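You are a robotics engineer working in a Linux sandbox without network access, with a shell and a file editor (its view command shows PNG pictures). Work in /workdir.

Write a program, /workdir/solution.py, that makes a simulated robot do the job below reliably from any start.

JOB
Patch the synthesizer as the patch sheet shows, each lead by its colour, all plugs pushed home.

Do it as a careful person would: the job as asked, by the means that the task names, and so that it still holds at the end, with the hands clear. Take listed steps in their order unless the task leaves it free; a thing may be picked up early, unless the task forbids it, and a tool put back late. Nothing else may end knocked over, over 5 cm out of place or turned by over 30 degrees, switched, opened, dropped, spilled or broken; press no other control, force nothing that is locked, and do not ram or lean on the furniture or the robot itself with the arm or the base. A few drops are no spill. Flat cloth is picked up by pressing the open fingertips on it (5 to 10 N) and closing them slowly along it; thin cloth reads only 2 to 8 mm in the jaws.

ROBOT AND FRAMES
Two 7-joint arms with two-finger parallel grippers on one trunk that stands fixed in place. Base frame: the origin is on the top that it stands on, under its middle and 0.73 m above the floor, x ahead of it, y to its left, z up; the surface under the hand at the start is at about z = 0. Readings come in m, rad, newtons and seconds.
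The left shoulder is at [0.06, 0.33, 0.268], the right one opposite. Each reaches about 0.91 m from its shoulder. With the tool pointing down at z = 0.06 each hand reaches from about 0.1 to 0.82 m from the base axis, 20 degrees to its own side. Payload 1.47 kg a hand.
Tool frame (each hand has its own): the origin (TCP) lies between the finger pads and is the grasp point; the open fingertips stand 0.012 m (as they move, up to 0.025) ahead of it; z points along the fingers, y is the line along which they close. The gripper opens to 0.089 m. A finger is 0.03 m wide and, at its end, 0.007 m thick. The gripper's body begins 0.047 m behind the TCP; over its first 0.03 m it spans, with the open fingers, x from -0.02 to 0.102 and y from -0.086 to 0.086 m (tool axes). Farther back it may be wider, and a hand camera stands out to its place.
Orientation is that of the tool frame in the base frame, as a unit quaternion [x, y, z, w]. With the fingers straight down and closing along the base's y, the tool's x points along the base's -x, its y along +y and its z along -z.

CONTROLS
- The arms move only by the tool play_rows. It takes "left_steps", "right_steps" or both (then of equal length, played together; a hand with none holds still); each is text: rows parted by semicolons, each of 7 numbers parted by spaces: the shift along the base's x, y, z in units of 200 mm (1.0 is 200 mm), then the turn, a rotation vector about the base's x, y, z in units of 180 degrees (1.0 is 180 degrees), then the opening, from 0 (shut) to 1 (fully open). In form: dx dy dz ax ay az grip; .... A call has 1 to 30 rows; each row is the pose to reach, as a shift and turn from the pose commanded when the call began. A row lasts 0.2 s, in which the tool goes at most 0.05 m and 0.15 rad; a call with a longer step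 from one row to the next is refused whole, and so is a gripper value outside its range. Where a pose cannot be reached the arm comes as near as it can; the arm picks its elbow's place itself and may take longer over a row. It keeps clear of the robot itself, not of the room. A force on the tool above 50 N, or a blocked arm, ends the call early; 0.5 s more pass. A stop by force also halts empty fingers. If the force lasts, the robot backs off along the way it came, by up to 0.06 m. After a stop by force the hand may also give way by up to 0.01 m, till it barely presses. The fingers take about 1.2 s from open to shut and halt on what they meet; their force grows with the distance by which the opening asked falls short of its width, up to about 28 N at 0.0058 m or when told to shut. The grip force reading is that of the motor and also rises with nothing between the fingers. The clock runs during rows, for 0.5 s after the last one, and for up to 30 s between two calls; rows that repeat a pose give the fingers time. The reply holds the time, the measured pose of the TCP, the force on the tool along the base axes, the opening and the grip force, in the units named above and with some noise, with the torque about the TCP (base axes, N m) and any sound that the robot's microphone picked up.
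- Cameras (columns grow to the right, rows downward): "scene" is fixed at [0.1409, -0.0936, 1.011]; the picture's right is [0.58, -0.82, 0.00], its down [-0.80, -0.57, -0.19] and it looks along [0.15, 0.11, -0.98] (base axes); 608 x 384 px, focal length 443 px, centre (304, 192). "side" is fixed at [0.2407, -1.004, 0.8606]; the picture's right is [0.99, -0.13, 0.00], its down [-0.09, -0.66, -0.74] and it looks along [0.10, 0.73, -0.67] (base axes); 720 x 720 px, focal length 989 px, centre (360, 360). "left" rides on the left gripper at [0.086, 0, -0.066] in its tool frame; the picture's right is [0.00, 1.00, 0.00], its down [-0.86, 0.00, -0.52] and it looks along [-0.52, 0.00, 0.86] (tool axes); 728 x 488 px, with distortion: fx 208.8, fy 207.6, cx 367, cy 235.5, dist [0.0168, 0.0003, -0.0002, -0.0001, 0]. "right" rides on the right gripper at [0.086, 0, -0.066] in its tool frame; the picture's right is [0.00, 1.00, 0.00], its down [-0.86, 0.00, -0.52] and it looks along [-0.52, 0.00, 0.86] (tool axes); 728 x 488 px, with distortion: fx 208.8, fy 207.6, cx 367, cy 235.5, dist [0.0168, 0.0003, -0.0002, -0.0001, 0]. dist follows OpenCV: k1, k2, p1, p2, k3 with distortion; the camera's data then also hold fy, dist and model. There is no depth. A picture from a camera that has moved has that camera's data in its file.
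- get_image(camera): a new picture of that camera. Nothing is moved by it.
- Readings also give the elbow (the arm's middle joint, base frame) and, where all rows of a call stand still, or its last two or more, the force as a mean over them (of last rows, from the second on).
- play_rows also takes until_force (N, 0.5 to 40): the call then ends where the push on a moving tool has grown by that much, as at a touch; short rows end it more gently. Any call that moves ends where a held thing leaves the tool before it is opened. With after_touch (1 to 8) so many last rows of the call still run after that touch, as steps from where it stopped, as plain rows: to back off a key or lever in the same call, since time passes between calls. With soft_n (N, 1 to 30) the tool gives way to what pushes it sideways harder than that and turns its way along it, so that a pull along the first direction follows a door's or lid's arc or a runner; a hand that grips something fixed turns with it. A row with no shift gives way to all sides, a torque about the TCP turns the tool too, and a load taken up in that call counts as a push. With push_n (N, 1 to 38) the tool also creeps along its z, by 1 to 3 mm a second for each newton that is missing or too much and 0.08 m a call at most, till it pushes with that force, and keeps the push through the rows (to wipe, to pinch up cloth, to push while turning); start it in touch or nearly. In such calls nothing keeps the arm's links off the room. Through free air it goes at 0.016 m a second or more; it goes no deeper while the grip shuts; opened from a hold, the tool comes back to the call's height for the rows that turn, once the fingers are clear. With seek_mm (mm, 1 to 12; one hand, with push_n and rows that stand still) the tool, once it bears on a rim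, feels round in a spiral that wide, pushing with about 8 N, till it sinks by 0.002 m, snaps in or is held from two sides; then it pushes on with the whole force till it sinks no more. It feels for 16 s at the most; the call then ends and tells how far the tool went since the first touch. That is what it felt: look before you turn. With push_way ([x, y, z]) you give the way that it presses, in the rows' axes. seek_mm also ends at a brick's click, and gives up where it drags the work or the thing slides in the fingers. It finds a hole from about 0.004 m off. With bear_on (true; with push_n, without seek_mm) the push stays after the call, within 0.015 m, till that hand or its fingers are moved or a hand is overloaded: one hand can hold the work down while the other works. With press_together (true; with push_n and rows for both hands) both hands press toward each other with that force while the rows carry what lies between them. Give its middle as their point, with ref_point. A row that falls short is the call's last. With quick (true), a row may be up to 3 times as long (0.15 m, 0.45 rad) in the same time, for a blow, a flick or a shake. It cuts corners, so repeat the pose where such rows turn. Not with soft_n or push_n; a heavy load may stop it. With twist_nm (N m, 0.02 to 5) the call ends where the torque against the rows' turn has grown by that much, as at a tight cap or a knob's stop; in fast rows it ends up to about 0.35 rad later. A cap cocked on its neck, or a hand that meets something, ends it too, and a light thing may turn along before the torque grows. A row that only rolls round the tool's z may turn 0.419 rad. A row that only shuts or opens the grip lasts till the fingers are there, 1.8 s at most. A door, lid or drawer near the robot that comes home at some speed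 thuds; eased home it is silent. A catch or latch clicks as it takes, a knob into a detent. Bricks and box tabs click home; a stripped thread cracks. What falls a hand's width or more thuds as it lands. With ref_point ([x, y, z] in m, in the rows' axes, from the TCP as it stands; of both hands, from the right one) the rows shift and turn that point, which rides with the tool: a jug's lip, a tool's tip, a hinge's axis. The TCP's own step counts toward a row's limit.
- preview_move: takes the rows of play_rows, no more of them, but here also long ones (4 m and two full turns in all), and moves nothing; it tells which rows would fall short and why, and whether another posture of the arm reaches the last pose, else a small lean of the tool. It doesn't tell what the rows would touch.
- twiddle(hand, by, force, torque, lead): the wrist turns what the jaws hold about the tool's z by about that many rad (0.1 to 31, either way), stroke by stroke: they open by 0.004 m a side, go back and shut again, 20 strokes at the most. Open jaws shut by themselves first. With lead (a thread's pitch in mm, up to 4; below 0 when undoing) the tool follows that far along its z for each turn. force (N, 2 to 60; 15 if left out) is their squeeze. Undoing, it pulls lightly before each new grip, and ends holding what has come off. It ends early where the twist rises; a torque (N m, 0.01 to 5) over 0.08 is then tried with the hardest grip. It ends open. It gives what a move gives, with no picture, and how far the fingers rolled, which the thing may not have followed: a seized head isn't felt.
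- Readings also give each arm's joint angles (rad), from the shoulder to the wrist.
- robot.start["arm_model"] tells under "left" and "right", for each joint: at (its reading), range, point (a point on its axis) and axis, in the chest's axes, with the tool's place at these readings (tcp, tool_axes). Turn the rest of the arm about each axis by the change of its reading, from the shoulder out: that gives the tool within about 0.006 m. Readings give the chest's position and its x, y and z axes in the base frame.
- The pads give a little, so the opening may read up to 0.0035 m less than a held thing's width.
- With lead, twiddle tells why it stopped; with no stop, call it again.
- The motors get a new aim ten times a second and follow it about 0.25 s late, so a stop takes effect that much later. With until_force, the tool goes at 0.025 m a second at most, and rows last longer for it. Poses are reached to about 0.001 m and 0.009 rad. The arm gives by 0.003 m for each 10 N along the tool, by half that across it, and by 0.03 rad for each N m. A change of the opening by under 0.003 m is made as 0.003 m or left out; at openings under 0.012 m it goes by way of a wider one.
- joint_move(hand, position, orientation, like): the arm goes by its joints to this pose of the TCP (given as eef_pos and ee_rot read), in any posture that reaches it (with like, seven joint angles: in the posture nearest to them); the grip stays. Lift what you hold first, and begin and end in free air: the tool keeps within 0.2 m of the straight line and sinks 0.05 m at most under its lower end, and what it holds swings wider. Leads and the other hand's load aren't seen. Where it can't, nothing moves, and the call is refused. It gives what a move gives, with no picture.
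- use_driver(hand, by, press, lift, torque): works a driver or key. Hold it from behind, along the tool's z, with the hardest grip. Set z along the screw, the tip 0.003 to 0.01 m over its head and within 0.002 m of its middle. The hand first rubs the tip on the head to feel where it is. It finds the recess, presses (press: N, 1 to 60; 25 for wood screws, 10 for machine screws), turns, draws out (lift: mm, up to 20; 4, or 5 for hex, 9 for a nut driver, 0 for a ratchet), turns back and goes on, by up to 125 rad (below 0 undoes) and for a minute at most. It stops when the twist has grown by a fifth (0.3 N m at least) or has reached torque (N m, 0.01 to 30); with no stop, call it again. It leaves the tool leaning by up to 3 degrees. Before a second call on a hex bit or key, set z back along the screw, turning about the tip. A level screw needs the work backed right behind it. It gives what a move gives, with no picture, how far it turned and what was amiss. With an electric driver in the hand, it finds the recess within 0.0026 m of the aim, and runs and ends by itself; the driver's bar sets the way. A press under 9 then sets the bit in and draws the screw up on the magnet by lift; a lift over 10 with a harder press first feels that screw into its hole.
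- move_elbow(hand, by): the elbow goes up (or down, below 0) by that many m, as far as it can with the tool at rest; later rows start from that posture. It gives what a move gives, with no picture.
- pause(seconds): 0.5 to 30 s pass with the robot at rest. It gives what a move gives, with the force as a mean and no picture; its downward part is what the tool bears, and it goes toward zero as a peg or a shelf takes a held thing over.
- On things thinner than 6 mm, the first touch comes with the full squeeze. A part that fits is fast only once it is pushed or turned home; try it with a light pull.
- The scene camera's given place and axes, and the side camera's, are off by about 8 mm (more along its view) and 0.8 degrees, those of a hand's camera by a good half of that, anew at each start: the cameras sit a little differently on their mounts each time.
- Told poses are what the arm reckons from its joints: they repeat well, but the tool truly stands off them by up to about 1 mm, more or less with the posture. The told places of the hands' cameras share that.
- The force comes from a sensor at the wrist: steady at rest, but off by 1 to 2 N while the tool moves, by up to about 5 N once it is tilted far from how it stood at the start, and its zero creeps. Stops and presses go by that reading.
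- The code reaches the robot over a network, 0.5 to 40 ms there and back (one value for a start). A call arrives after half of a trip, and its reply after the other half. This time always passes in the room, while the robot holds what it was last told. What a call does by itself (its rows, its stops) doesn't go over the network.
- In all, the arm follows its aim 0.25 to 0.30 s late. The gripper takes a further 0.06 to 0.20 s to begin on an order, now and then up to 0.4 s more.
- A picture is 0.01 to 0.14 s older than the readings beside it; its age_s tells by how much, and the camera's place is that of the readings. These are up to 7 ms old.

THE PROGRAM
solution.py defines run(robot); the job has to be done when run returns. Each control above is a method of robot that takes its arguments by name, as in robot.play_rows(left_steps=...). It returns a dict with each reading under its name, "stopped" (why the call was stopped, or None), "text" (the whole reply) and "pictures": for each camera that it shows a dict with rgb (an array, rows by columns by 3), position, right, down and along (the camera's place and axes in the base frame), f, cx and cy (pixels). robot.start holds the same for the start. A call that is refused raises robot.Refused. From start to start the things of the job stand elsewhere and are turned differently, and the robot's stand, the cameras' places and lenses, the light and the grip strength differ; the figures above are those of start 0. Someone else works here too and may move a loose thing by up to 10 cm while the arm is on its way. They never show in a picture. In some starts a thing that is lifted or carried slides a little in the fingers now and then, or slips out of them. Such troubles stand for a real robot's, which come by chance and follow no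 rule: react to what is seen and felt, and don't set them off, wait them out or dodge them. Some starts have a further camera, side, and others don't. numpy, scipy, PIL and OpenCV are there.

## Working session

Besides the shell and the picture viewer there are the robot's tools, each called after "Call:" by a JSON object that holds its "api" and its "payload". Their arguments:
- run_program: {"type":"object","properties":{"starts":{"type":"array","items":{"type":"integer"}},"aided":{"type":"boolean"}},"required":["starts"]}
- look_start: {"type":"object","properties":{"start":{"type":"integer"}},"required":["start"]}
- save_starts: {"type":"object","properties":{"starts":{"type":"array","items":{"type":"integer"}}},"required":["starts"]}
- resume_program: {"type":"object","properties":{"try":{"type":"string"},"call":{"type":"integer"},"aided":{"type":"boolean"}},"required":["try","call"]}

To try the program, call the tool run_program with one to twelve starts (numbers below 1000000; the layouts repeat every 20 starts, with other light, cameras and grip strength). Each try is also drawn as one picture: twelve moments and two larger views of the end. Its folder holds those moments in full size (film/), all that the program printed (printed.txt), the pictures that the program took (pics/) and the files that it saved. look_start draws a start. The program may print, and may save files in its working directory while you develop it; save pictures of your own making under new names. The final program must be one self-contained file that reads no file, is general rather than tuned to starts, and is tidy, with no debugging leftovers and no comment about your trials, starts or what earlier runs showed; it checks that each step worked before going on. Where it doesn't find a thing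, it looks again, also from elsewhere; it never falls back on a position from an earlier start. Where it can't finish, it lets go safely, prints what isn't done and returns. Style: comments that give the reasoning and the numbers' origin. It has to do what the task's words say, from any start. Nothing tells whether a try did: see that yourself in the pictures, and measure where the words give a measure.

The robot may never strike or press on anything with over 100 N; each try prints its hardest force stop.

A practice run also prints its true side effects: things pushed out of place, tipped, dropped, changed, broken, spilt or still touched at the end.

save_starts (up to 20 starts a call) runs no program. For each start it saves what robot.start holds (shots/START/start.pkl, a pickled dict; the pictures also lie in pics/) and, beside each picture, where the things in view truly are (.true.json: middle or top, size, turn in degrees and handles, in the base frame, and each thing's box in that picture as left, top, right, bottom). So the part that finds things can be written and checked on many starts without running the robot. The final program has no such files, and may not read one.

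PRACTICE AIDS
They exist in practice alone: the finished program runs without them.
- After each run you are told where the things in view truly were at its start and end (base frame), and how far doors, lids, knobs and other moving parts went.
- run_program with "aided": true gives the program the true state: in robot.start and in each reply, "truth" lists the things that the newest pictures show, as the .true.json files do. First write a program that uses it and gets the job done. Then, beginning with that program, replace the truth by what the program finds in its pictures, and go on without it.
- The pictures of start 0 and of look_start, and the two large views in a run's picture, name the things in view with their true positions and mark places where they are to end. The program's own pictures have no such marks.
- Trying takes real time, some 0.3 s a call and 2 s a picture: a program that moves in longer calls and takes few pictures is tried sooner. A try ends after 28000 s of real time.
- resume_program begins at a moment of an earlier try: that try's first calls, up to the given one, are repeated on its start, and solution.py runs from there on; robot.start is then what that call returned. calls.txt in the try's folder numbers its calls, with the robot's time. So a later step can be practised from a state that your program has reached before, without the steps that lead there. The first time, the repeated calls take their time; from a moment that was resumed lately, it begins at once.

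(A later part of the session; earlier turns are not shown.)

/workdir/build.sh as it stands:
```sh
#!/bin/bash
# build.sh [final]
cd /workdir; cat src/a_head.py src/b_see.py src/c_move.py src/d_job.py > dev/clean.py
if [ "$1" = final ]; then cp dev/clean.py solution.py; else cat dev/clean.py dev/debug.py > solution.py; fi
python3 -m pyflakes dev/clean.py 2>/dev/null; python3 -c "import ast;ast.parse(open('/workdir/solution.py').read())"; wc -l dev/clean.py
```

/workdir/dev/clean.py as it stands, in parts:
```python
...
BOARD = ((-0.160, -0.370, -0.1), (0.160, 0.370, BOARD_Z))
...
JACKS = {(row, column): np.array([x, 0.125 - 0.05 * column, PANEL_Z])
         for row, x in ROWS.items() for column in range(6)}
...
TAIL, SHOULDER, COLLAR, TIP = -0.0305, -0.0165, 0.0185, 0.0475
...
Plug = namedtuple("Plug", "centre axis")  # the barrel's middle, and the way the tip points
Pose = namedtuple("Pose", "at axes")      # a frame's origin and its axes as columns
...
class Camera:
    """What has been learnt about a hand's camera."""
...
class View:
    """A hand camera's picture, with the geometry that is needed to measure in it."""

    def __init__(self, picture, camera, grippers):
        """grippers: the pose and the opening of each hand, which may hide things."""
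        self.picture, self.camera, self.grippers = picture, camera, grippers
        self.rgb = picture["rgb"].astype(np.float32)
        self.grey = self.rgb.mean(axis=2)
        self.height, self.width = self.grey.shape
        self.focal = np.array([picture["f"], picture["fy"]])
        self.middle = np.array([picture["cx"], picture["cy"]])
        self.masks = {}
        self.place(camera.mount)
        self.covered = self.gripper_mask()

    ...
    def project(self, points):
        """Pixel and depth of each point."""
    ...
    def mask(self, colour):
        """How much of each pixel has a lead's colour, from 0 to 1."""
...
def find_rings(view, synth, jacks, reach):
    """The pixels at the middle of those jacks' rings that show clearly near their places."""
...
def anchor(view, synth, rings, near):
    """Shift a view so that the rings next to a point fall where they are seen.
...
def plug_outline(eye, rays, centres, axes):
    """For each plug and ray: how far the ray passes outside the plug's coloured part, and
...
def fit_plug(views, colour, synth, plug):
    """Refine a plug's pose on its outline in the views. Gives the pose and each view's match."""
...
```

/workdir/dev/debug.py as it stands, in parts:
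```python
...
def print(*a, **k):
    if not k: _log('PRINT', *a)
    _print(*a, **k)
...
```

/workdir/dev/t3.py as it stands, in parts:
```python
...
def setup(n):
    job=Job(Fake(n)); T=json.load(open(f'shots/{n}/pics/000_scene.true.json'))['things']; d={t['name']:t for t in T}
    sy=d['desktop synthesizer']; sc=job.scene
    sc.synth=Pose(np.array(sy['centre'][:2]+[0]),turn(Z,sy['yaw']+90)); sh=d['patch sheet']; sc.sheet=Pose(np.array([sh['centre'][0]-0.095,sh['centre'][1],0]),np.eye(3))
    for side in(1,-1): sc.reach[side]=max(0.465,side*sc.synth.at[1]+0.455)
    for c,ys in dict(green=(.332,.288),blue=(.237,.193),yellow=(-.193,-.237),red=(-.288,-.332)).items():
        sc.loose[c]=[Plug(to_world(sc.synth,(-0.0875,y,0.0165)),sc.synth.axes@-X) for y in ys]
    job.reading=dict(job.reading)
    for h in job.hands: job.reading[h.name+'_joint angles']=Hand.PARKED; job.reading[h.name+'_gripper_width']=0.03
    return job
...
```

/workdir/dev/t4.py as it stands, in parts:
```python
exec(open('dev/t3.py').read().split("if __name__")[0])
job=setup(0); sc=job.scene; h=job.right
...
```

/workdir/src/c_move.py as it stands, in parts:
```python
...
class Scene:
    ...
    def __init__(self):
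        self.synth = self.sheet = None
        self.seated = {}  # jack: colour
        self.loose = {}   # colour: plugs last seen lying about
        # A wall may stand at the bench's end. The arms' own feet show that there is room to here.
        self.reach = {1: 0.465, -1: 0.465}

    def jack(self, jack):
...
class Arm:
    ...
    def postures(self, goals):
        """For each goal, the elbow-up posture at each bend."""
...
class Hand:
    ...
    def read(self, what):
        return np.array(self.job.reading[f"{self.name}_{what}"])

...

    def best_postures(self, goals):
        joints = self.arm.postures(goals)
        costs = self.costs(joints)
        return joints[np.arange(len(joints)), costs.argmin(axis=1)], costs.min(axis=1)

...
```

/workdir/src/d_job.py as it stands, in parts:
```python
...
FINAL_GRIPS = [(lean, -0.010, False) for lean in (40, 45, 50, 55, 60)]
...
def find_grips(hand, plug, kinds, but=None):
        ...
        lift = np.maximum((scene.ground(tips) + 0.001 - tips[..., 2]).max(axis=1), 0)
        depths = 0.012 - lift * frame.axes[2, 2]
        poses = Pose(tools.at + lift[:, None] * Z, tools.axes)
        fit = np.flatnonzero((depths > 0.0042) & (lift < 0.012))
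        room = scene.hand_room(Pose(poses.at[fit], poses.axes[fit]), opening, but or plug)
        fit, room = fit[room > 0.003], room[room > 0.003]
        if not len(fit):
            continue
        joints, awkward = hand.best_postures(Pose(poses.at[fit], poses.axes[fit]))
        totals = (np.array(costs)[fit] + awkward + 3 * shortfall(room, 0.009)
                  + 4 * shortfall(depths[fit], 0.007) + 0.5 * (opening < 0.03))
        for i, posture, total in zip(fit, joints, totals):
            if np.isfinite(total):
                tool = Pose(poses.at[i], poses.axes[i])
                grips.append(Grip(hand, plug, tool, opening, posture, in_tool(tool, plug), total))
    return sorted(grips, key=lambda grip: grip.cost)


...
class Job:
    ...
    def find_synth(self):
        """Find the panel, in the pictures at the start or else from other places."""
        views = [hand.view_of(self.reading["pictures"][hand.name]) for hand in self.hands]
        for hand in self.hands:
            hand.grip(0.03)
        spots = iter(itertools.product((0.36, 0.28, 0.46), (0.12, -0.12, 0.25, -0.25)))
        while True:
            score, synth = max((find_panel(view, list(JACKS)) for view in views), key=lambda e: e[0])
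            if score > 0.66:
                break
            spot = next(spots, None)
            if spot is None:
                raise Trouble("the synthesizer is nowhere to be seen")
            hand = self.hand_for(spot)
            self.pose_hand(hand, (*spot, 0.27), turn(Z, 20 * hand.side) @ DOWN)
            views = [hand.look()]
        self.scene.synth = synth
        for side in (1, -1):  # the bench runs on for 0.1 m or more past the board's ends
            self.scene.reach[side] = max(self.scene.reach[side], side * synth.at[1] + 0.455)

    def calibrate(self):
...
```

```bash
cd /workdir; python3 - <<'E'
s=open('src/c_move.py').read()
s=s.replace('''    def best_postures(self, goals):
        joints = self.arm.postures(goals)
        costs = self.costs(joints)
''','''    def best_postures(self, goals, wound=0.0):
        """wound: a further cost where the last joint is at the positive end of its range."""
        joints = self.arm.postures(goals)
        costs = self.costs(joints) + wound * (joints[..., 6] > 1.5)
''')
s=s.replace('''        # A wall may stand at the bench's end. The arms' own feet show that there is room to here.
        self.reach = {1: 0.465, -1: 0.465}
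''','''        # How far out each arm may go: a wall closes the bench's left end, the right one is open.
        self.reach = {1: 0.465, -1: 0.62}
''')
open('src/c_move.py','w').write(s)
s=open('src/d_job.py').read()
s=s.replace('''        joints, awkward = hand.best_postures(Pose(poses.at[fit], poses.axes[fit]))
''','''        # From the positive end of its range the wrist cannot turn on to face most jacks.
        joints, awkward = hand.best_postures(Pose(poses.at[fit], poses.axes[fit]),
                                             2.0 * (kinds is FINAL_GRIPS))
''')
s=s.replace('''        for side in (1, -1):  # the bench runs on for 0.1 m or more past the board's ends
            self.scene.reach[side] = max(self.scene.reach[side], side * synth.at[1] + 0.455)
''','''        # The bench runs on for 0.1 m or more past the board's end.
        self.scene.reach[1] = max(self.scene.reach[1], synth.at[1] + BOARD[1][1] + 0.085)
''')
open('src/d_job.py','w').write(s)
s=open('dev/t3.py').read()
s=s.replace("for side in(1,-1): sc.reach","for side in(1,): sc.reach")
open('dev/t3.py','w').write(s)
E
./build.sh; python3 dev/t3.py 0 2 12 10 7 | grep -v "^      "
```

```text
1523 dev/clean.py
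start 0 [ 0.37  -0.023  0.   ] Pose(at=array([[0.449, 0.291, 0.315]]), axes=array([[[-0.737, -0.676,  0.002],
blue 0.1s y0.214 open 0.030 cost 0.82 held [-0.008  0.     0.023] [0.643 0.    0.766] q [-0.08  0.39  0.3   2.3   0.19  1.3  -2.88] z [-0.759 -0.107 -0.643]
blue 0.0s None
  shift 0.3s ('y0.170 open 0.030 cost 1.04 held [-0.036 -0.     0.018] [1. 0. 0.] q [ 0.48 -0.32  0.3   3.03  0.23  0.43 -2.58] z [-0.  0. -1.]', array([-0.075,  0.247,  0.017]), array([-1.,  0.,  0.]))
yellow 0.0s None
yellow 0.1s y-0.260 open 0.030 cost 0.82 held [-0.009 -0.     0.023] [0.574 0.    0.819] q [-0.44  0.54  0.6   2.22 -0.09  1.42 -2.83] z [-0.819  0.    -0.574]
  shift 0.3s ('y-0.216 open 0.030 cost 1.86 held [0.036 0.    0.018] [-1. -0.  0.] q [-0.06 -0.57  0.9   3.08  0.83  0.61  0.03] z [-0.  0. -1.]', array([-0.09 , -0.235,  0.017]), array([-0.985,  0.174,  0.   ]))
red 0.1s y-0.311 open 0.030 cost 0.88 held [-0.009 -0.     0.023] [0.574 0.    0.819] q [-0.56  0.52  0.6   2.24 -0.18  1.45 -2.89] z [-0.819  0.    -0.574]
red 0.1s y-0.355 open 0.030 cost 0.89 held [-0.009 -0.     0.023] [0.574 0.    0.819] q [-0.95  0.69  0.9   2.22 -0.42  1.54 -2.77] z [-0.819  0.    -0.574]
green 0.3s y0.309 open 0.030 cost 2.65 held [-0.007  0.     0.025] [0.76 0.   0.65] q [ 0.04  0.19 -0.    2.47  0.07  1.18 -2.99] z [-0.644 -0.037 -0.764]
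green 0.1s y0.265 open 0.030 cost 1.56 held [-0.009 -0.     0.024] [0.643 0.    0.766] q [-0.12  0.38  0.3   2.29  0.01  1.35 -2.9 ] z [-0.766  0.045 -0.641]
start 2 [ 0.368 -0.081  0.   ] Pose(at=array([[0.449, 0.291, 0.314]]), axes=array([[[-0.737, -0.676,  0.002],
blue 0.1s y0.156 open 0.030 cost 0.73 held [-0.009 -0.     0.023] [0.574 0.    0.819] q [ 0.1   0.52  0.3   2.13  0.2   1.41 -2.84] z [-0.819  0.    -0.574]
blue 0.0s None
  shift 0.5s ('y0.112 open 0.030 cost 0.69 held [-0.036 -0.     0.018] [1. 0. 0.] q [ 0.87 -0.17 -0.    2.9   0.    0.41 -2.27] z [-0.  0. -1.]', array([-0.075,  0.247,  0.017]), array([-1.,  0.,  0.]))
yellow 0.0s None
yellow 0.1s y-0.318 open 0.030 cost 0.91 held [-0.009 -0.     0.023] [0.574 0.    0.819] q [-0.87  0.68  0.9   2.23 -0.36  1.51 -2.73] z [-0.819  0.    -0.574]
  shift 0.3s ('y-0.274 open 0.030 cost 2.36 held [0.041 0.    0.013] [-0.963 -0.     0.268] q [ 0.21 -0.35 -0.    2.99  0.13  0.76 -0.04] z [-0.266  0.031 -0.964]', array([-0.09 , -0.247,  0.017]), array([-1.,  0.,  0.]))
red 0.1s y-0.369 open 0.030 cost 0.89 held [-0.009 -0.     0.023] [0.574 0.    0.819] q [-0.98  0.68  0.9   2.22 -0.44  1.55 -2.79] z [-0.819  0.    -0.574]
red 0.1s y-0.413 open 0.030 cost 0.89 held [-0.009 -0.     0.023] [0.574 0.    0.819] q [-1.07  0.7   0.9   2.19 -0.52  1.6  -2.84] z [-0.819  0.    -0.574]
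green 0.1s y0.251 open 0.030 cost 1.24 held [-0.009 -0.     0.023] [0.574 0.    0.819] q [-0.12  0.46  0.3   2.22  0.05  1.42 -2.95] z [-0.819  0.    -0.574]
green 0.1s y0.207 open 0.030 cost 0.83 held [-0.009 -0.     0.023] [0.574 0.    0.819] q [-0.02  0.49  0.3   2.19  0.12  1.41 -2.9 ] z [-0.819  0.    -0.574]
start 12 [0.369 0.077 0.   ] Pose(at=array([[0.449, 0.291, 0.314]]), axes=array([[[-0.737, -0.675,  0.002],
blue 0.1s y0.314 open 0.030 cost 0.94 held [-0.009 -0.     0.023] [0.574 0.    0.819] q [-0.56  0.52  0.6   2.24 -0.19  1.45 -2.9 ] z [-0.819  0.    -0.574]
blue 0.0s None
  shift 0.3s ('y0.270 open 0.030 cost 1.51 held [-0.04   0.     0.012] [ 0.966 -0.     0.259] q [ 0.79 -0.38 -0.6   2.98 -0.26  0.77 -2.82] z [-0.256  0.036 -0.966]', array([-0.075,  0.247,  0.017]), array([-1.,  0.,  0.]))
yellow 0.0s None
yellow 0.1s y-0.160 open 0.030 cost 0.73 held [-0.009 -0.     0.023] [0.574 0.    0.819] q [ 0.09  0.52  0.3   2.13  0.19  1.41 -2.85] z [-0.819  0.    -0.574]
  shift 0.5s ('y-0.116 open 0.030 cost 0.69 held [-0.036 -0.     0.018] [1. 0. 0.] q [ 1.18  0.36 -0.    2.19 -0.    0.59 -1.97] z [-0.  0. -1.]', array([-0.09 , -0.247,  0.017]), array([-1.,  0.,  0.]))
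red 0.1s y-0.211 open 0.030 cost 0.80 held [-0.009 -0.     0.023] [0.574 0.    0.819] q [-0.32  0.56  0.6   2.19 -0.01  1.41 -2.78] z [-0.819  0.    -0.574]
red 0.1s y-0.255 open 0.030 cost 0.80 held [-0.009 -0.     0.023] [0.574 0.    0.819] q [-0.43  0.54  0.6   2.22 -0.08  1.42 -2.83] z [-0.819  0.    -0.574]
green 2.1s y0.409 open 0.030 cost 3.01 held [-0.006 -0.     0.024] [0.766 0.    0.643] q [ 0.71  0.34 -0.9   2.45  0.11  1.17  2.81] z [-0.643  0.    -0.766]
green 0.2s y0.365 open 0.030 cost 1.93 held [-0.009 -0.     0.024] [0.643 0.    0.766] q [-0.66  0.43  0.6   2.31 -0.28  1.39 -2.92] z [-0.766  0.045 -0.641]
start 10 [ 0.32  -0.023  0.   ] Pose(at=array([[0.449, 0.291, 0.314]]), axes=array([[[-0.737, -0.676,  0.001],
blue 0.1s y0.214 open 0.030 cost 0.96 held [-0.008  0.     0.023] [0.643 0.    0.766] q [-0.05  0.27  0.3   2.48  0.25  1.24 -2.91] z [-0.759 -0.107 -0.643]
blue 0.0s None
  shift 0.3s ('y0.170 open 0.030 cost 1.40 held [-0.04   0.     0.012] [ 0.966 -0.     0.259] q [ 0.49 -0.31  0.3   2.96  0.37  0.73 -2.82] z [-0.256  0.036 -0.966]', array([-0.075,  0.247,  0.017]), array([-1.,  0.,  0.]))
yellow 0.0s None
yellow 0.1s y-0.260 open 0.030 cost 0.85 held [-0.009 -0.     0.023] [0.574 0.    0.819] q [-0.44  0.41  0.6   2.41 -0.03  1.34 -2.88] z [-0.819  0.    -0.574]
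  shift 0.3s ('y-0.216 open 0.030 cost 2.85 held [0.041 0.    0.013] [-0.963 -0.     0.268] q [-0.18 -0.63  0.9   3.03  0.82  0.97 -0.21] z [-0.266  0.031 -0.964]', array([-0.09 , -0.235,  0.017]), array([-0.985,  0.174,  0.   ]))
red 0.1s y-0.311 open 0.030 cost 0.89 held [-0.009 -0.     0.023] [0.574 0.    0.819] q [-0.89  0.53  0.9   2.42 -0.28  1.4  -2.78] z [-0.819  0.    -0.574]
red 0.1s y-0.355 open 0.030 cost 0.89 held [-0.009 -0.     0.023] [0.574 0.    0.819] q [-1.    0.54  0.9   2.41 -0.37  1.43 -2.83] z [-0.819  0.    -0.574]
green 0.4s y0.309 open 0.030 cost 2.54 held [-0.007  0.     0.025] [0.76 0.   0.65] q [-0.26  0.07  0.3   2.65  0.05  1.13 -2.97] z [-0.644 -0.037 -0.764]
green 0.2s y0.265 open 0.030 cost 1.67 held [-0.009 -0.     0.023] [0.574 0.    0.819] q [-0.14  0.35  0.3   2.41  0.06  1.34 -2.99] z [-0.819  0.    -0.574]
start 7 [ 0.353 -0.005  0.   ] Pose(at=array([[0.449, 0.291, 0.314]]), axes=array([[[-0.737, -0.675,  0.002],
blue 0.1s y0.227 open 0.030 cost 0.93 held [-0.008  0.     0.023] [0.643 0.    0.766] q [-0.12  0.31  0.3   2.43  0.22  1.26 -2.91] z [-0.752 -0.146 -0.643]
blue 0.0s None
  shift 0.3s ('y0.183 open 0.030 cost 1.32 held [-0.04   0.     0.012] [ 0.966 -0.     0.259] q [ 0.65 -0.27 -0.    2.94  0.21  0.71 -2.76] z [-0.258  0.023 -0.966]', array([-0.075,  0.247,  0.016]), array([-0.999, -0.052,  0.   ]))
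yellow 0.0s None
yellow 0.1s y-0.246 open 0.030 cost 0.82 held [-0.009  0.     0.023] [0.574 0.    0.819] q [-0.38  0.54  0.6   2.22 -0.09  1.42 -2.83] z [-0.818 -0.043 -0.574]
  shift 0.7s ('y-0.202 open 0.030 cost 2.31 held [0.041 0.    0.013] [-0.963 -0.     0.268] q [ 0.5  -0.26 -0.    2.93  0.22  0.72  0.12] z [-0.267  0.017 -0.964]', array([-0.09 , -0.247,  0.016]), array([-0.999, -0.052,  0.   ]))
red 0.1s y-0.297 open 0.030 cost 0.87 held [-0.009  0.     0.023] [0.574 0.    0.819] q [-0.5   0.52  0.6   2.24 -0.18  1.45 -2.89] z [-0.818 -0.043 -0.574]
red 0.1s y-0.341 open 0.030 cost 0.89 held [-0.009  0.     0.023] [0.574 0.    0.819] q [-0.89  0.69  0.9   2.22 -0.42  1.54 -2.77] z [-0.818 -0.043 -0.574]
green 0.3s y0.322 open 0.030 cost 2.72 held [-0.007  0.     0.025] [0.76 0.   0.65] q [-0.02  0.1  -0.    2.59  0.06  1.14 -2.99] z [-0.641 -0.07  -0.764]
green 0.2s y0.278 open 0.030 cost 1.72 held [-0.008 -0.     0.025] [0.707 0.    0.707] q [-0.15  0.21  0.3   2.5   0.05  1.22 -2.93] z [-0.709  0.012 -0.705]
```

Call:
{"api": "run_program", "payload": {"starts": [0], "aided": true}}

```text
start 0: the program ran to its end; ended at 2155 s after 1778 calls; force stops 0; side effects: none; picture: runs/008_start0/film.png
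truly, at the start (base frame, m): yellow synthesizer lead middle [0.414, -0.238, 0.013]; yellow synthesizer plug middle [0.274, -0.216, 0.017], turned -90.0 degrees; yellow synthesizer plug middle [0.274, -0.26, 0.017], turned -90.0 degrees; green synthesizer lead middle [0.414, 0.287, 0.013]; green synthesizer plug middle [0.273, 0.309, 0.017], turned -90.0 degrees; green synthesizer plug middle [0.273, 0.265, 0.017], turned -90.0 degrees; red synthesizer lead middle [0.414, -0.333, 0.013]; red synthesizer plug middle [0.274, -0.311, 0.017], turned -90.0 degrees; red synthesizer plug middle [0.274, -0.355, 0.017], turned -90.0 degrees; blue synthesizer lead middle [0.414, 0.192, 0.013]; blue synthesizer plug middle [0.273, 0.214, 0.017], turned -90.0 degrees; blue synthesizer plug middle [0.273, 0.17, 0.017], turned -90.0 degrees; desktop synthesizer middle [0.37, -0.023, 0.045], turned -90.0 degrees; synthesizer kit board middle [0.37, -0.023, 0.005], turned -90.0 degrees; patch sheet middle [0.65, -0.045, 0.133], turned -91.0 degrees
truly, at the end (base frame, m): yellow synthesizer lead middle [0.357, -0.196, 0.061]; yellow synthesizer plug middle [0.215, -0.279, 0.017], turned -56.0 degrees; yellow synthesizer plug middle [0.31, -0.148, 0.076], turned -165.0 degrees; green synthesizer lead middle [0.451, -0.128, 0.062]; green synthesizer plug middle [0.481, 0.096, 0.061], turned 178.0 degrees; green synthesizer plug middle [0.3, -0.274, 0.017], turned -69.0 degrees; red synthesizer lead middle [0.414, -0.333, 0.013]; red synthesizer plug middle [0.274, -0.311, 0.017], turned -90.0 degrees; red synthesizer plug middle [0.274, -0.355, 0.017], turned -90.0 degrees; blue synthesizer lead middle [0.43, 0.111, 0.065]; blue synthesizer plug middle [0.365, 0.102, 0.089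], turned -110.0 degrees; blue synthesizer plug middle [0.303, 0.154, 0.017], turned 99.0 degrees; patch sheet middle [0.65, -0.045, 0.133], turned -91.0 degrees; desktop synthesizer middle [0.37, -0.023, 0.045], turned -90.0 degrees; synthesizer kit board middle [0.37, -0.023, 0.005], turned -90.0 degrees
eet's red lead is not clear.
Reading the sheet: the sheet's red lead is not clear.
The yellow lead: the yellow plug does not find its jack.
The yellow lead: the yellow plug does not find its jack.
The blue lead: the blue plug does not find its jack.
The blue lead: the blue plug does not find its jack.
The blue lead: the blue plug does not find its jack.
pushed; short by 0.013964159814102622
The blue lead: the blue plug lies where no grip has room.
The blue lead: the blue plug lies where no grip has room.
The blue lead: the blue plug lies where no grip has room.
The blue lead: the blue plug lies where no grip has room.
The blue lead: the blue plug lies where no grip has room.
The blue lead: the blue plug lies where no grip has room.
The blue lead: the blue plug lies where no grip has room.
The blue lead: the blue plug lies where no grip has room.
The red lead: the right arm has no clear way back.
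The red lead: the arm cannot come down on the plug.
The red lead: the arm cannot come down on the plug.
The red lead: the arm cannot come down on the plug.
The red lead: the arm cannot come down on the plug.
The red lead: the arm cannot come down on the plug.
The red lead: the arm cannot come down on the plug.
The red lead: the arm cannot come down on the plug.
The red lead: the arm cannot come down on the plug.
The red lead: the arm cannot come down on the plug.
The red lead: the arm cannot come down on the plug.
The red lead: the arm cannot come down on the plug.
The red lead: the arm cannot come down on the plug.
The red lead: the arm cannot come down on the plug.
The red lead: the arm cannot come down on the plug.
The red lead: the arm cannot come down on the plug.
The green lead: the green plug does not find its jack.
The green lead: the arm cannot come down on the plug.
The green lead: the arm cannot come down on the plug.
The green lead: the arm cannot come down on the plug.
The green lead: the arm cannot come down on the plug.
The green lead: the arm cannot come down on the plug.
The green lead: the arm cannot come down on the plug.
The green lead: the arm cannot come down on the plug.
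The green lead: the arm cannot come down on the plug.
The green lead: the arm cannot come down on the plug.
The green lead: the arm cannot come down on the plug.
The green lead: the arm cannot come down on the plug.
The green lead: the arm cannot come down on the plug.
The green lead: the arm cannot come down on the plug.
The green lead: the arm cannot come down on the plug.
```

```bash
cd /workdir; L=runs/008_start0/log.txt; wc -l $L; grep -v -E "^\[ *[0-9]+\]     (joint|play_)" $L | cut -c1-260 | head -90
```

```text
2777 runs/008_start0/log.txt
[   0]     view 0 left [0.293 0.096 0.405]
[   0]     view 1 right [ 0.319 -0.225  0.372]
[   1] calibrate
[   3]     view 2 left [ 0.287 -0.023  0.292]
[   5]     view 3 left [ 0.292 -0.097  0.28 ]
[   6]     view 4 left [ 0.191 -0.076  0.237]
[   7]     view 5 left [0.352 0.052 0.284]
[  10]     view 6 right [ 0.289 -0.025  0.293]
[  11]     view 7 right [0.292 0.051 0.28 ]
[  12]     view 8 right [0.191 0.029 0.238]
[  12]   <- calibrate 11.2s (array([ 0.3708, -0.0234,  0.    ]), np.float64(-0.0022586750056083926), [(array([ 0.0011,  0.0034, -0.004 ,  0.0009, -0.0052,  0.0086]), array([0.8853, 1.0292, 1.1126], dtype=float32)), (array([-0.0031, -0.0011,  0.0099, -0.0037,  
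[  12] find_patch
[  14]     view 9 right [ 0.402 -0.026  0.392]
[  14] PRINT Reading the sheet: the sheet's yellow lead is not clear.
[  16]     view 10 left [0.34  0.078 0.393]
[  16] PRINT Reading the sheet: the sheet's red lead is not clear.
[  18]     view 11 right [ 0.35  -0.126  0.383]
[  18] PRINT Reading the sheet: the sheet's red lead is not clear.
[  19]     view 12 right [ 0.424 -0.027  0.447]
[  19]   <- find_patch 6.7s (array([ 0.5569, -0.0453,  0.    ]), {'red': [('OUT', 3), ('IN', 0)], 'yellow': [('OUT', 1), ('IN', 5)], 'green': [('OUT', 5), ('IN', 3)], 'blue': [('OUT', 0), ('IN', 2)]})
[  19] survey
[  20]     view 13 left [0.268 0.257 0.29 ]
[  24]     view 14 left [0.188 0.399 0.287]
[  24]   <- fit_plug 0.0s ([13, 14], 'red', 'c[0.5716 0.1304 0.0272] ax[ 0.606 -0.511 -0.61 ]', [[1.0, 0.92], [1.0, 0.79]])
[  25]   <- fit_plug 0.1s ([13, 14], 'yellow', 'c[0.591  0.1302 0.0599] ax[ 0.756 -0.473 -0.453]', [[1.0, 0.87], [1.0, 0.96]])
[  25]   <- fit_plug 0.1s ([13, 14], 'yellow', 'c[0.6316 0.1679 0.0825] ax[-0.461 -0.027 -0.887]', [[1.0, 0.38], [1.0, 0.1]])
[  25]   <- fit_plug 0.0s ([13, 14], 'green', 'c[0.2758 0.265  0.017 ] ax[-1.     0.003  0.018]', [[1.0, 0.87], [1.0, 0.89]])
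[  25]   <- fit_plug 0.0s ([13, 14], 'green', 'c[0.276  0.3085 0.017 ] ax[-1.    -0.006  0.023]', [[1.0, 0.81], [1.0, 0.86]])
[  25]   <- fit_plug 0.1s ([13, 14], 'blue', 'c[0.2756 0.1707 0.0179] ax[-1.     0.01   0.004]', [[1.0, 1.0], [1.0, 0.99]])
[  25]   <- fit_plug 0.0s ([13, 14], 'blue', 'c[0.2756 0.2143 0.017 ] ax[-1.     0.002  0.009]', [[1.0, 1.0], [1.0, 0.99]])
[  30]     view 15 right [ 0.23  -0.385  0.254]
[  31]     view 16 right [ 0.227 -0.191  0.254]
[  31]   <- fit_plug 0.0s ([15, 16], 'red', 'c[ 0.2763 -0.3116  0.0151] ax[-1.     0.004  0.004]', [[1.0, 0.98], [1.0, 0.99]])
[  31]   <- fit_plug 0.0s ([15, 16], 'red', 'c[ 0.2763 -0.3555  0.015 ] ax[-1.     0.004 -0.009]', [[1.0, 0.98], [1.0, 0.97]])
[  31]   <- fit_plug 0.0s ([15, 16], 'yellow', 'c[ 0.2767 -0.2163  0.0152] ax[-1.     0.006  0.008]', [[1.0, 0.99], [1.0, 0.99]])
[  31]   <- fit_plug 0.0s ([15, 16], 'yellow', 'c[ 0.2766 -0.2603  0.0152] ax[-1.     0.007  0.01 ]', [[1.0, 0.99], [1.0, 0.98]])
[  31]   <- fit_plug 0.0s ([15, 16], 'yellow', 'c[ 0.6155 -0.206   0.112 ] ax[ 0.875  0.356 -0.329]', [[0.96, 0.91], [1.0, 0.51]])
[  31]   <- fit_plug 0.0s ([15, 16], 'green', 'c[ 0.5924 -0.0612  0.0594] ax[ 0.767  0.503 -0.399]', [[1.0, 0.83], [1.0, 0.96]])
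[  32]   <- fit_plug 0.0s ([15, 16], 'green', 'c[ 0.5999 -0.0895  0.1139] ax[-0.801 -0.594  0.077]', [[1.0, 0.79], [1.0, 0.81]])
[  32]   <- fit_plug 0.0s ([15, 16], 'blue', 'c[ 0.5729 -0.0614  0.0271] ax[ 0.725  0.535 -0.434]', [[1.0, 0.89], [1.0, 0.95]])
[  32]   <- fit_plug 0.0s ([15, 16], 'blue', 'c[ 0.6065 -0.0222  0.1257] ax[-0.564 -0.466  0.682]', [[1.0, 0.66], [1.0, 0.81]])
[  32]   <- survey 13.3s {'red': ['c[ 0.2763 -0.3116  0.0151] ax[-1.     0.004  0.004]', 'c[ 0.2763 -0.3555  0.015 ] ax[-1.     0.004 -0.009]'], 'yellow': ['c[ 0.2767 -0.2163  0.0152] ax[-1.     0.006  0.008]', 'c[ 0.2766 -0.2603  0.0152] ax[-1.     0.007  0.0
[  32] plug_in yellow ('IN', 5)
[  32] find_loose yellow
[  34]     view 17 right [ 0.231 -0.255  0.269]
[  35]     view 18 right [ 0.378 -0.165  0.255]
[  38]     view 19 right [ 0.292 -0.441  0.239]
[  39]   <- fit_plug 0.1s ([17, 18, 19], 'red', 'c[ 0.276  -0.3109  0.0167] ax[-1.     0.003  0.006]', [[1.0, 0.99], [1.0, 0.94], [1.0, 0.99]])
[  39]   <- fit_plug 0.1s ([17, 18, 19], 'red', 'c[ 0.276  -0.3109  0.0167] ax[-1.     0.003  0.006]', [[1.0, 0.99], [1.0, 0.94], [1.0, 0.99]])
[  39]   <- fit_plug 0.1s ([17, 18, 19], 'red', 'c[ 0.2758 -0.3546  0.0163] ax[-1.     0.    -0.005]', [[1.0, 0.99], [1.0, 0.9], [1.0, 1.0]])
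[  39]   <- fit_plug 0.1s ([17, 18, 19], 'red', 'c[ 0.2758 -0.3546  0.0162] ax[-1.     0.    -0.007]', [[1.0, 0.99], [1.0, 0.91], [1.0, 1.0]])
[  39]   <- fit_plug 0.1s ([17, 18, 19], 'yellow', 'c[ 0.2762 -0.2601  0.0173] ax[-1.     0.     0.016]', [[1.0, 0.99], [1.0, 0.97], [1.0, 0.98]])
[  39]   <- fit_plug 0.1s ([17, 18, 19], 'yellow', 'c[ 0.2765 -0.2164  0.0179] ax[-1.    -0.     0.022]', [[1.0, 0.98], [1.0, 0.96], [1.0, 0.98]])
[  39]   <- fit_plug 0.1s ([17, 18, 19], 'yellow', 'c[ 0.2765 -0.2164  0.0179] ax[-1.    -0.     0.022]', [[1.0, 0.98], [1.0, 0.96], [1.0, 0.98]])
[  40]   <- fit_plug 0.1s ([17, 18, 19], 'yellow', 'c[ 0.2762 -0.2601  0.0173] ax[-1.     0.     0.016]', [[1.0, 0.99], [1.0, 0.97], [1.0, 0.98]])
[  40]   <- fit_plug 0.0s ([17, 18, 19], 'yellow', 'c[ 0.6127 -0.2025  0.1133] ax[ 0.78  -0.49  -0.388]', [[0.4, 0.89], [0.0, 0.0], [0.34, 0.72]])
[  40]   <- find_loose 7.3s ['c[ 0.2762 -0.2601  0.0165] ax[-1.  0.  0.]', 'c[ 0.2765 -0.2164  0.0165] ax[-1. -0.  0.]']
[  40]      TRUTH [('y', [0.274, -0.216, 0.017], -90.0, 90), ('y', [0.274, -0.26, 0.017], -90.0, 90)]
[  43]   <- plan_final_grip 0.1s right c[ 0.2762 -0.2601  0.0165] ax[-1.  0.  0.] open 0.030 cost 0.89 held [-0.0093  0.      0.0226] [0.57 0.   0.82] q [-0.44  0.54  0.6   2.21 -0.09  1.43 -2.83]
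[  43]   <- plan_final_grip 0.0s None
[  43] take yellow
[  45]     view 20 right [ 0.299 -0.264  0.168]
[  45]   <- fit_plug 0.0s ([20], 'yellow', 'c[ 0.2749 -0.2603  0.0165] ax[-1.    -0.001 -0.   ]', [[1.0, 0.98]])
[  48]   <- take 4.8s Plug(centre=array([-0.009 ,  0.    ,  0.0223]), axis=array([ 0.5731, -0.    ,  0.8195]))
[  48]      TRUTH [('y', [0.274, -0.216, 0.017], -90.0, 90), ('y', [0.274, -0.26, 0.017], -90.0, 90)]
[  48] insert yellow ('IN', 5)
[  54] measure_held yellow ('IN', 5) True
[  54]     view 21 right [ 0.26  -0.039  0.139]
[  58]     view 22 left [ 0.466 -0.148  0.287]
[  58]   <- fit_plug 0.1s ([21, 22], 'yellow', 'c[ 0.3083 -0.1464  0.118 ] ax[-0.009  0.045 -0.999]', [[0.98, 0.9], [0.79, 0.95]])
[  58]   <- measure_held 4.1s ('c[ 0.3083 -0.1464  0.118 ] ax[-0.009  0.045 -0.999]', 'tip-jack', array([-1.5,  3.6, 12.5]), 'heading -67')
[  58]      TRUTH [('y', [0.272, -0.199, 0.017], 156.0, 82), ('y', [0.309, -0.148, 0.116], -158.0, 1)]
[  62] measure_held yellow ('IN', 5) False
[  63]     view 23 right [ 0.261 -0.041  0.135]
[  63]     view 24 left [ 0.466 -0.148  0.287]
[  63]   <- fit_plug 0.1s ([23, 24], 'yellow', 'c[ 0.3099 -0.1485  0.1196] ax[-0.007  0.012 -1.   ]', [[0.98, 0.86], [0.79, 0.95]])
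[  63]   <- measure_held 1.2s ('c[ 0.3099 -0.1485  0.1196] ax[-0.007  0.012 -1.   ]', 'tip-jack', array([ 0.1,  0.2, 14.1]), 'heading -68')
[  63]      TRUTH [('y', [0.272, -0.198, 0.017], 154.0, 82), ('y', [0.31, -0.15, 0.118], -157.0, 2)]
[  67] measure_held yellow ('IN', 5) False
[  68]     view 25 right [ 0.26  -0.041  0.133]
[  68]     view 26 left [ 0.466 -0.148  0.287]
[  68]   <- fit_plug 0.1s ([25, 26], 'yellow', 'c[ 0.3097 -0.149   0.1192] ax[-0.009 -0.011 -1.   ]', [[0.97, 0.86], [0.79, 0.96]])
[  68]   <- measure_held 1.1s ('c[ 0.3097 -0.149   0.1192] ax[-0.009 -0.011 -1.   ]', 'tip-jack', array([-0.1, -1.2, 13.7]), 'heading -68')
[  68]      TRUTH [('y', [0.272, -0.198, 0.017], 153.0, 82), ('y', [0.31, -0.151, 0.117], -157.0, 3)]
[  72] measure_held yellow ('IN', 5) False
[  72]     view 27 right [ 0.263 -0.039  0.134]
[  73]     view 28 left [ 0.466 -0.148  0.287]
[  73]   <- fit_plug 0.1s ([27, 28], 'yellow', 'c[ 0.3097 -0.1476  0.1194] ax[ 0.001  0.021 -1.   ]', [[0.98, 0.89], [0.78, 0.96]])
[  73]   <- measure_held 1.2s ('c[ 0.3097 -0.1476  0.1194] ax[ 0.001  0.021 -1.   ]', 'tip-jack', array([ 0.3,  1.5, 13.9]), 'heading -68')
[  73]      TRUTH [('y', [0.272, -0.198, 0.017], 152.0, 82), ('y', [0.31, -0.149, 0.118], -158.0, 2)]
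```

View /workdir/runs/008_start0/film.png

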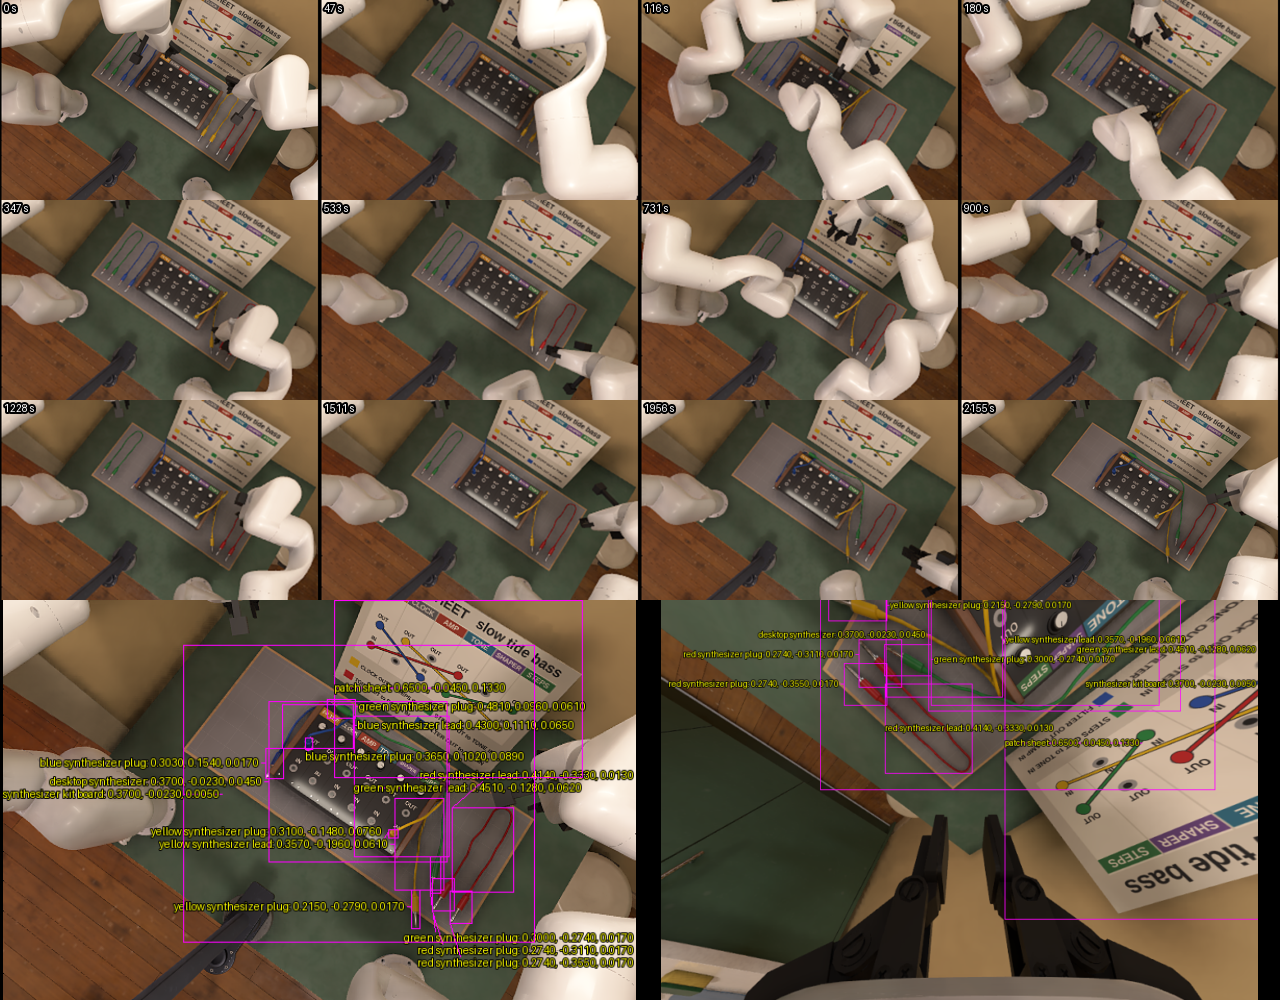

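```bash
cd /workdir; L=runs/008_start0/log.txt; awk '/take yellow/{f=1} f{print; n++} n>62{exit}' $L | cut -c1-215
```

```text
[  43] take yellow
[  43]     joint r t92 [0.3117, -0.2636, 0.2173] q [-0.61  0.08  0.78  2.1   0.08  1.85 -2.87] dq0.03 F [0.9, -1.1, -1.2] w 0.0297  
[  44]     joint r t92 [0.2976, -0.2604, 0.2216] q [-0.61  0.1   0.78  2.1   0.1   1.91 -2.95] dq0.12 F [0.9, -1.2, -1.0] w 0.0297  
[  44]     joint r t94 [0.2979, -0.2607, 0.0894] q [-0.43  0.39  0.6   2.21 -0.01  1.56 -2.88] dq0.01 F [1.0, -1.3, -1.0] w 0.0297  
[  44]     joint r t94 [0.2981, -0.2606, 0.0669] q [-0.41  0.45  0.58  2.21 -0.04  1.5  -2.87] dq0.02 F [1.1, -1.0, -0.9] w 0.0297  
[  45]     view 20 right [ 0.299 -0.264  0.168]
[  45]   <- fit_plug 0.0s ([20], 'yellow', 'c[ 0.2749 -0.2603  0.0165] ax[-1.    -0.001 -0.   ]', [[1.0, 0.98]])
[  45]     play_ r t96 [0.2966, -0.2601, 0.0512] q [-0.41  0.48  0.57  2.23 -0.05  1.45 -2.87]  F [0.9, -1.2, -0.9] w 0.0297  
[  46]     play_ r t98 [0.2965, -0.2605, 0.0357] q [-0.4   0.53  0.56  2.22 -0.08  1.42 -2.85]  F [1.2, -1.4, -0.3] w 0.0297 3 ['stopped in row 10 (right hand): the force on the tool changed by as much as was asked;
[  47]     play_ r t99 [0.2966, -0.2604, 0.0367] q [-0.4   0.52  0.56  2.22 -0.08  1.42 -2.85]  F [1.1, -1.0, -1.1] w 0.0297  
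[  48]     play_ r t100 [0.2965, -0.2604, 0.0367] q [-0.4   0.52  0.56  2.22 -0.08  1.42 -2.85]  F [1.1, -1.1, -0.6] w 0.0151  
[  48]   <- take 4.8s Plug(centre=array([-0.009 ,  0.    ,  0.0223]), axis=array([ 0.5731, -0.    ,  0.8195]))
[  48]      TRUTH [('y', [0.274, -0.216, 0.017], -90.0, 90), ('y', [0.274, -0.26, 0.017], -90.0, 90)]
[  48] insert yellow ('IN', 5)
[  49]     joint r t102 [0.2953, -0.2227, 0.1033] q [ 0.3  -0.07  0.    2.51  0.15  1.23 -2.53] dq0.00 F [0.6, -0.6, -0.9] w 0.0151  
[  51]     joint r t103 [0.295, -0.2021, 0.1505] q [ 0.44 -0.3   0.    2.56  0.07  1.23 -2.16] dq0.00 F [0.6, -0.3, -0.7] w 0.0151  
[  52]     joint r t105 [0.2965, -0.1706, 0.1641] q [ 0.7  -0.39  0.01  2.6  -0.16  1.15 -1.54] dq0.01 F [-0.2, -0.1, -0.3] w 0.0151  
[  54]     joint r t106 [0.3011, -0.1297, 0.1389] q [ 0.96 -0.12  0.06  2.48 -0.51  1.22 -0.65] dq0.06 F [-0.4, 0.7, -0.3] w 0.0151  
[  54] measure_held yellow ('IN', 5) True
[  54]     view 21 right [ 0.26  -0.039  0.139]
[  56]     joint l t108 [0.4779, 0.0645, 0.2733] q [ 0.46  0.29  0.02  1.53  0.19  1.6  -1.4 ] dq0.03 F [-0.5, 0.5, 0.2] w 0.0305  
[  57]     joint l t110 [0.4319, -0.0619, 0.2242] q [ 0.64  0.61  0.04  1.21  0.3   1.74 -0.92] dq0.04 F [-0.1, 0.5, 0.1] w 0.0305  
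[  58]     view 22 left [ 0.466 -0.148  0.287]
[  58]   <- fit_plug 0.1s ([21, 22], 'yellow', 'c[ 0.3083 -0.1464  0.118 ] ax[-0.009  0.045 -0.999]', [[0.98, 0.9], [0.79, 0.95]])
[  58]   <- measure_held 4.1s ('c[ 0.3083 -0.1464  0.118 ] ax[-0.009  0.045 -0.999]', 'tip-jack', array([-1.5,  3.6, 12.5]), 'heading -67')
[  58]      TRUTH [('y', [0.272, -0.199, 0.017], 156.0, 82), ('y', [0.309, -0.148, 0.116], -158.0, 1)]
[  59]     play_ r t112 [0.3025, -0.1306, 0.1318] q [ 0.96 -0.07  0.07  2.47 -0.54  1.23 -0.64]  F [-0.4, 0.5, -0.3] w 0.0151  
[  61]     play_ r t114 [0.3026, -0.1304, 0.1274] q [ 0.96 -0.06  0.07  2.47 -0.54  1.22 -0.63]  F [-0.7, 1.1, 0.2] w 0.0151 6 ['stopped in row 8 (right hand): the force on the tool changed by as much as was asked; 
[  62]     play_ r t115 [0.3026, -0.1311, 0.1396] q [ 0.96 -0.09  0.08  2.46 -0.53  1.25 -0.65]  F [-0.5, 0.6, -0.4] w 0.0151  
[  62] measure_held yellow ('IN', 5) False
[  63]     view 23 right [ 0.261 -0.041  0.135]
[  63]     view 24 left [ 0.466 -0.148  0.287]
[  63]   <- fit_plug 0.1s ([23, 24], 'yellow', 'c[ 0.3099 -0.1485  0.1196] ax[-0.007  0.012 -1.   ]', [[0.98, 0.86], [0.79, 0.95]])
[  63]   <- measure_held 1.2s ('c[ 0.3099 -0.1485  0.1196] ax[-0.007  0.012 -1.   ]', 'tip-jack', array([ 0.1,  0.2, 14.1]), 'heading -68')
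[  63]      TRUTH [('y', [0.272, -0.198, 0.017], 154.0, 82), ('y', [0.31, -0.15, 0.118], -157.0, 2)]
[  65]     play_ r t116 [0.3022, -0.13, 0.1308] q [ 0.96 -0.06  0.08  2.46 -0.55  1.24 -0.62]  F [-0.4, 0.7, -0.3] w 0.0151  
[  66]     play_ r t118 [0.3021, -0.1299, 0.1273] q [ 0.96 -0.05  0.08  2.46 -0.55  1.23 -0.61]  F [-0.4, 0.6, 0.7] w 0.0151 6 ['stopped in row 8 (right hand): the force on the tool changed by as much as was asked; 
[  67]     play_ r t120 [0.3026, -0.1309, 0.1389] q [ 0.96 -0.08  0.09  2.46 -0.54  1.26 -0.64]  F [-0.1, 0.6, -0.4] w 0.0151  
[  67] measure_held yellow ('IN', 5) False
[  68]     view 25 right [ 0.26  -0.041  0.133]
[  68]     view 26 left [ 0.466 -0.148  0.287]
[  68]   <- fit_plug 0.1s ([25, 26], 'yellow', 'c[ 0.3097 -0.149   0.1192] ax[-0.009 -0.011 -1.   ]', [[0.97, 0.86], [0.79, 0.96]])
[  68]   <- measure_held 1.1s ('c[ 0.3097 -0.149   0.1192] ax[-0.009 -0.011 -1.   ]', 'tip-jack', array([-0.1, -1.2, 13.7]), 'heading -68')
[  68]      TRUTH [('y', [0.272, -0.198, 0.017], 153.0, 82), ('y', [0.31, -0.151, 0.117], -157.0, 3)]
[  69]     play_ r t121 [0.3016, -0.1301, 0.1312] q [ 0.96 -0.06  0.09  2.46 -0.55  1.24 -0.61]  F [-0.5, 0.8, -0.4] w 0.0151  
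[  71]     play_ r t123 [0.3026, -0.1297, 0.1267] q [ 0.96 -0.05  0.09  2.46 -0.55  1.23 -0.6 ]  F [-0.6, 1.0, -0.4] w 0.0151 6 ['stopped in row 8 (right hand): the force on the tool changed by as much as was asked;
[  72]     play_ r t124 [0.3026, -0.1299, 0.1393] q [ 0.96 -0.08  0.09  2.45 -0.54  1.26 -0.62]  F [-0.6, 0.5, -0.4] w 0.0151  
[  72] measure_held yellow ('IN', 5) False
[  72]     view 27 right [ 0.263 -0.039  0.134]
[  73]     view 28 left [ 0.466 -0.148  0.287]
[  73]   <- fit_plug 0.1s ([27, 28], 'yellow', 'c[ 0.3097 -0.1476  0.1194] ax[ 0.001  0.021 -1.   ]', [[0.98, 0.89], [0.78, 0.96]])
[  73]   <- measure_held 1.2s ('c[ 0.3097 -0.1476  0.1194] ax[ 0.001  0.021 -1.   ]', 'tip-jack', array([ 0.3,  1.5, 13.9]), 'heading -68')
[  73]      TRUTH [('y', [0.272, -0.198, 0.017], 152.0, 82), ('y', [0.31, -0.149, 0.118], -158.0, 2)]
[  74]     play_ r t126 [0.3018, -0.1305, 0.1309] q [ 0.96 -0.05  0.09  2.46 -0.55  1.25 -0.61]  F [-0.7, 0.6, -0.3] w 0.0151  
[  75]     play_ r t128 [0.3018, -0.1304, 0.127] q [ 0.96 -0.04  0.09  2.46 -0.55  1.24 -0.6 ]  F [-0.7, 0.5, 0.4] w 0.0151 6 ['stopped in row 7 (right hand): the force on the tool changed by as much as was asked; t
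[  76]     play_ r t129 [0.3021, -0.1305, 0.1387] q [ 0.96 -0.07  0.1   2.45 -0.54  1.26 -0.62]  F [-0.1, 0.6, -0.3] w 0.0151  
[  76] measure_held yellow ('IN', 5) False
[  77]     view 29 right [ 0.261 -0.04   0.132]
[  77]     view 30 left [ 0.466 -0.148  0.287]
[  77]   <- fit_plug 0.1s ([29, 30], 'yellow', 'c[ 0.3093 -0.1484  0.119 ] ax[-0.004 -0.002 -1.   ]', [[0.97, 0.86], [0.79, 0.95]])
[  77]   <- measure_held 1.1s ('c[ 0.3093 -0.1484  0.119 ] ax[-0.004 -0.002 -1.   ]', 'tip-jack', array([-0.4, -0.3, 13.5]), 'heading -68')
[  77]      TRUTH [('y', [0.272, -0.198, 0.017], 151.0, 82), ('y', [0.31, -0.15, 0.117], -158.0, 3)]
[  78]     play_ r t130 [0.3023, -0.1299, 0.1319] q [ 0.95 -0.05  0.1   2.45 -0.55  1.25 -0.6 ]  F [-0.2, 0.7, -0.4] w 0.0151  
```

```bash
cd /workdir; cat > dev/rv.py <<'E'
import pickle,json,time,sys,glob,os
exec(open('/workdir/dev/clean.py').read())
np.set_printoptions(precision=4,suppress=True,linewidth=200)
class Run:
    def __init__(s,name):
        s.dir=glob.glob(f'/workdir/runs/{name}*')[0]; s.V=pickle.load(open(s.dir+'/views.pkl','rb'))
    def view(s,i):
        d=s.V[i]; cam=Camera(); cam.mount=d['mount']; cam.gains=d['gains']
        pic={**d['picture'],'rgb':cv2.imdecode(d['picture']['rgb'],1)}
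        v=View(pic,cam,[(Pose(*p),w) for p,w in d['grippers']]); v.synth=d['synth'] and Pose(*d['synth']); v.seated=d['seated']; v.index=i; v.hand=d['hand']; return v
def crop(v,centre,half=0.06,size=480,plugs=(),colour=None,gain=1.4,cover=False):
    uv,d=v.project(centre); r=half*208/d; k=size/(2*r)
    u,w=np.meshgrid(uv[0]+(np.arange(size)-size/2)/k,uv[1]+(np.arange(size)-size/2)/k); u=u.astype(np.float32); w=w.astype(np.float32)
    src=v.rgb*gain if colour is None else np.dstack([v.mask(colour)*255]*2+[v.covered*120.]).astype(np.float32)
    im=np.clip(cv2.remap(src,u,w,cv2.INTER_CUBIC),0,255).astype(np.uint8)
    rays=v.rays(np.c_[u.ravel(),w.ravel()].astype(float))
    for p,c in zip(plugs,((255,0,255),(0,255,255),(255,255,255))):
        o=plug_outline(v.at,rays,p.centre[None],p.axis[None])[0].reshape(size,size)
        cs,_=cv2.findContours((o<0).astype(np.uint8),cv2.RETR_LIST,cv2.CHAIN_APPROX_NONE); cv2.drawContours(im,cs,-1,c,1)
        t=(v.project(p.centre+TIP*p.axis)[0]-uv)*k+size/2; cv2.circle(im,tuple(int(a) for a in t),3,c,1)
    return im
def show(ims,n=3,name='z'):
    ims=list(ims)
    while len(ims)%n: ims.append(ims[0]*0)
    cv2.imwrite(f'/workdir/mine/{name}.png',np.vstack([np.hstack(ims[i:i+n]) for i in range(0,len(ims),n)])[...,::-1])
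def full(r,idx,n=2,gain=1.2,name='z',scale=1):
    ims=[]
    for i in idx:
        im=np.clip(r.view(i).rgb*gain,0,255).astype(np.uint8)
        if scale!=1: im=cv2.resize(im,None,fx=scale,fy=scale,interpolation=cv2.INTER_AREA)
        cv2.putText(im,str(i),(5,20),0,0.6,(255,255,0),2); ims.append(im)
    show(ims,n,name)
E
cat > dev/t5.py <<'E'
exec(open('/workdir/dev/rv.py').read())
r=Run('008'); V=[r.view(21),r.view(22)]
p0=Plug(np.array([0.309,-0.148,0.126]),-Z)
for v in V:
    rings=find_rings(v,v.synth,JACKS,0.006); a=v.at.copy(); anchor(v,v.synth,rings,p0.centre); print(len(rings),(v.at-a)*1000)
p,m=fit_plug(V,'yellow',V[0].synth,p0); print(p,m)
show([crop(v,p0.centre-0.015*Z,0.05,plugs=pl,colour=c) for v in V for pl,c in (((),None),((p,p0),None),((p,),'yellow'))])
E
python3 dev/t5.py
```

```text
5 [-0.6141 -0.355   0.4732]
12 [ 0.3479 -0.1936  0.0388]
Plug(centre=array([ 0.3085, -0.1468,  0.1265]), axis=array([-0.009 ,  0.0461, -0.9989])) [[0.9801 0.9052]
 [0.788  0.9601]]
```

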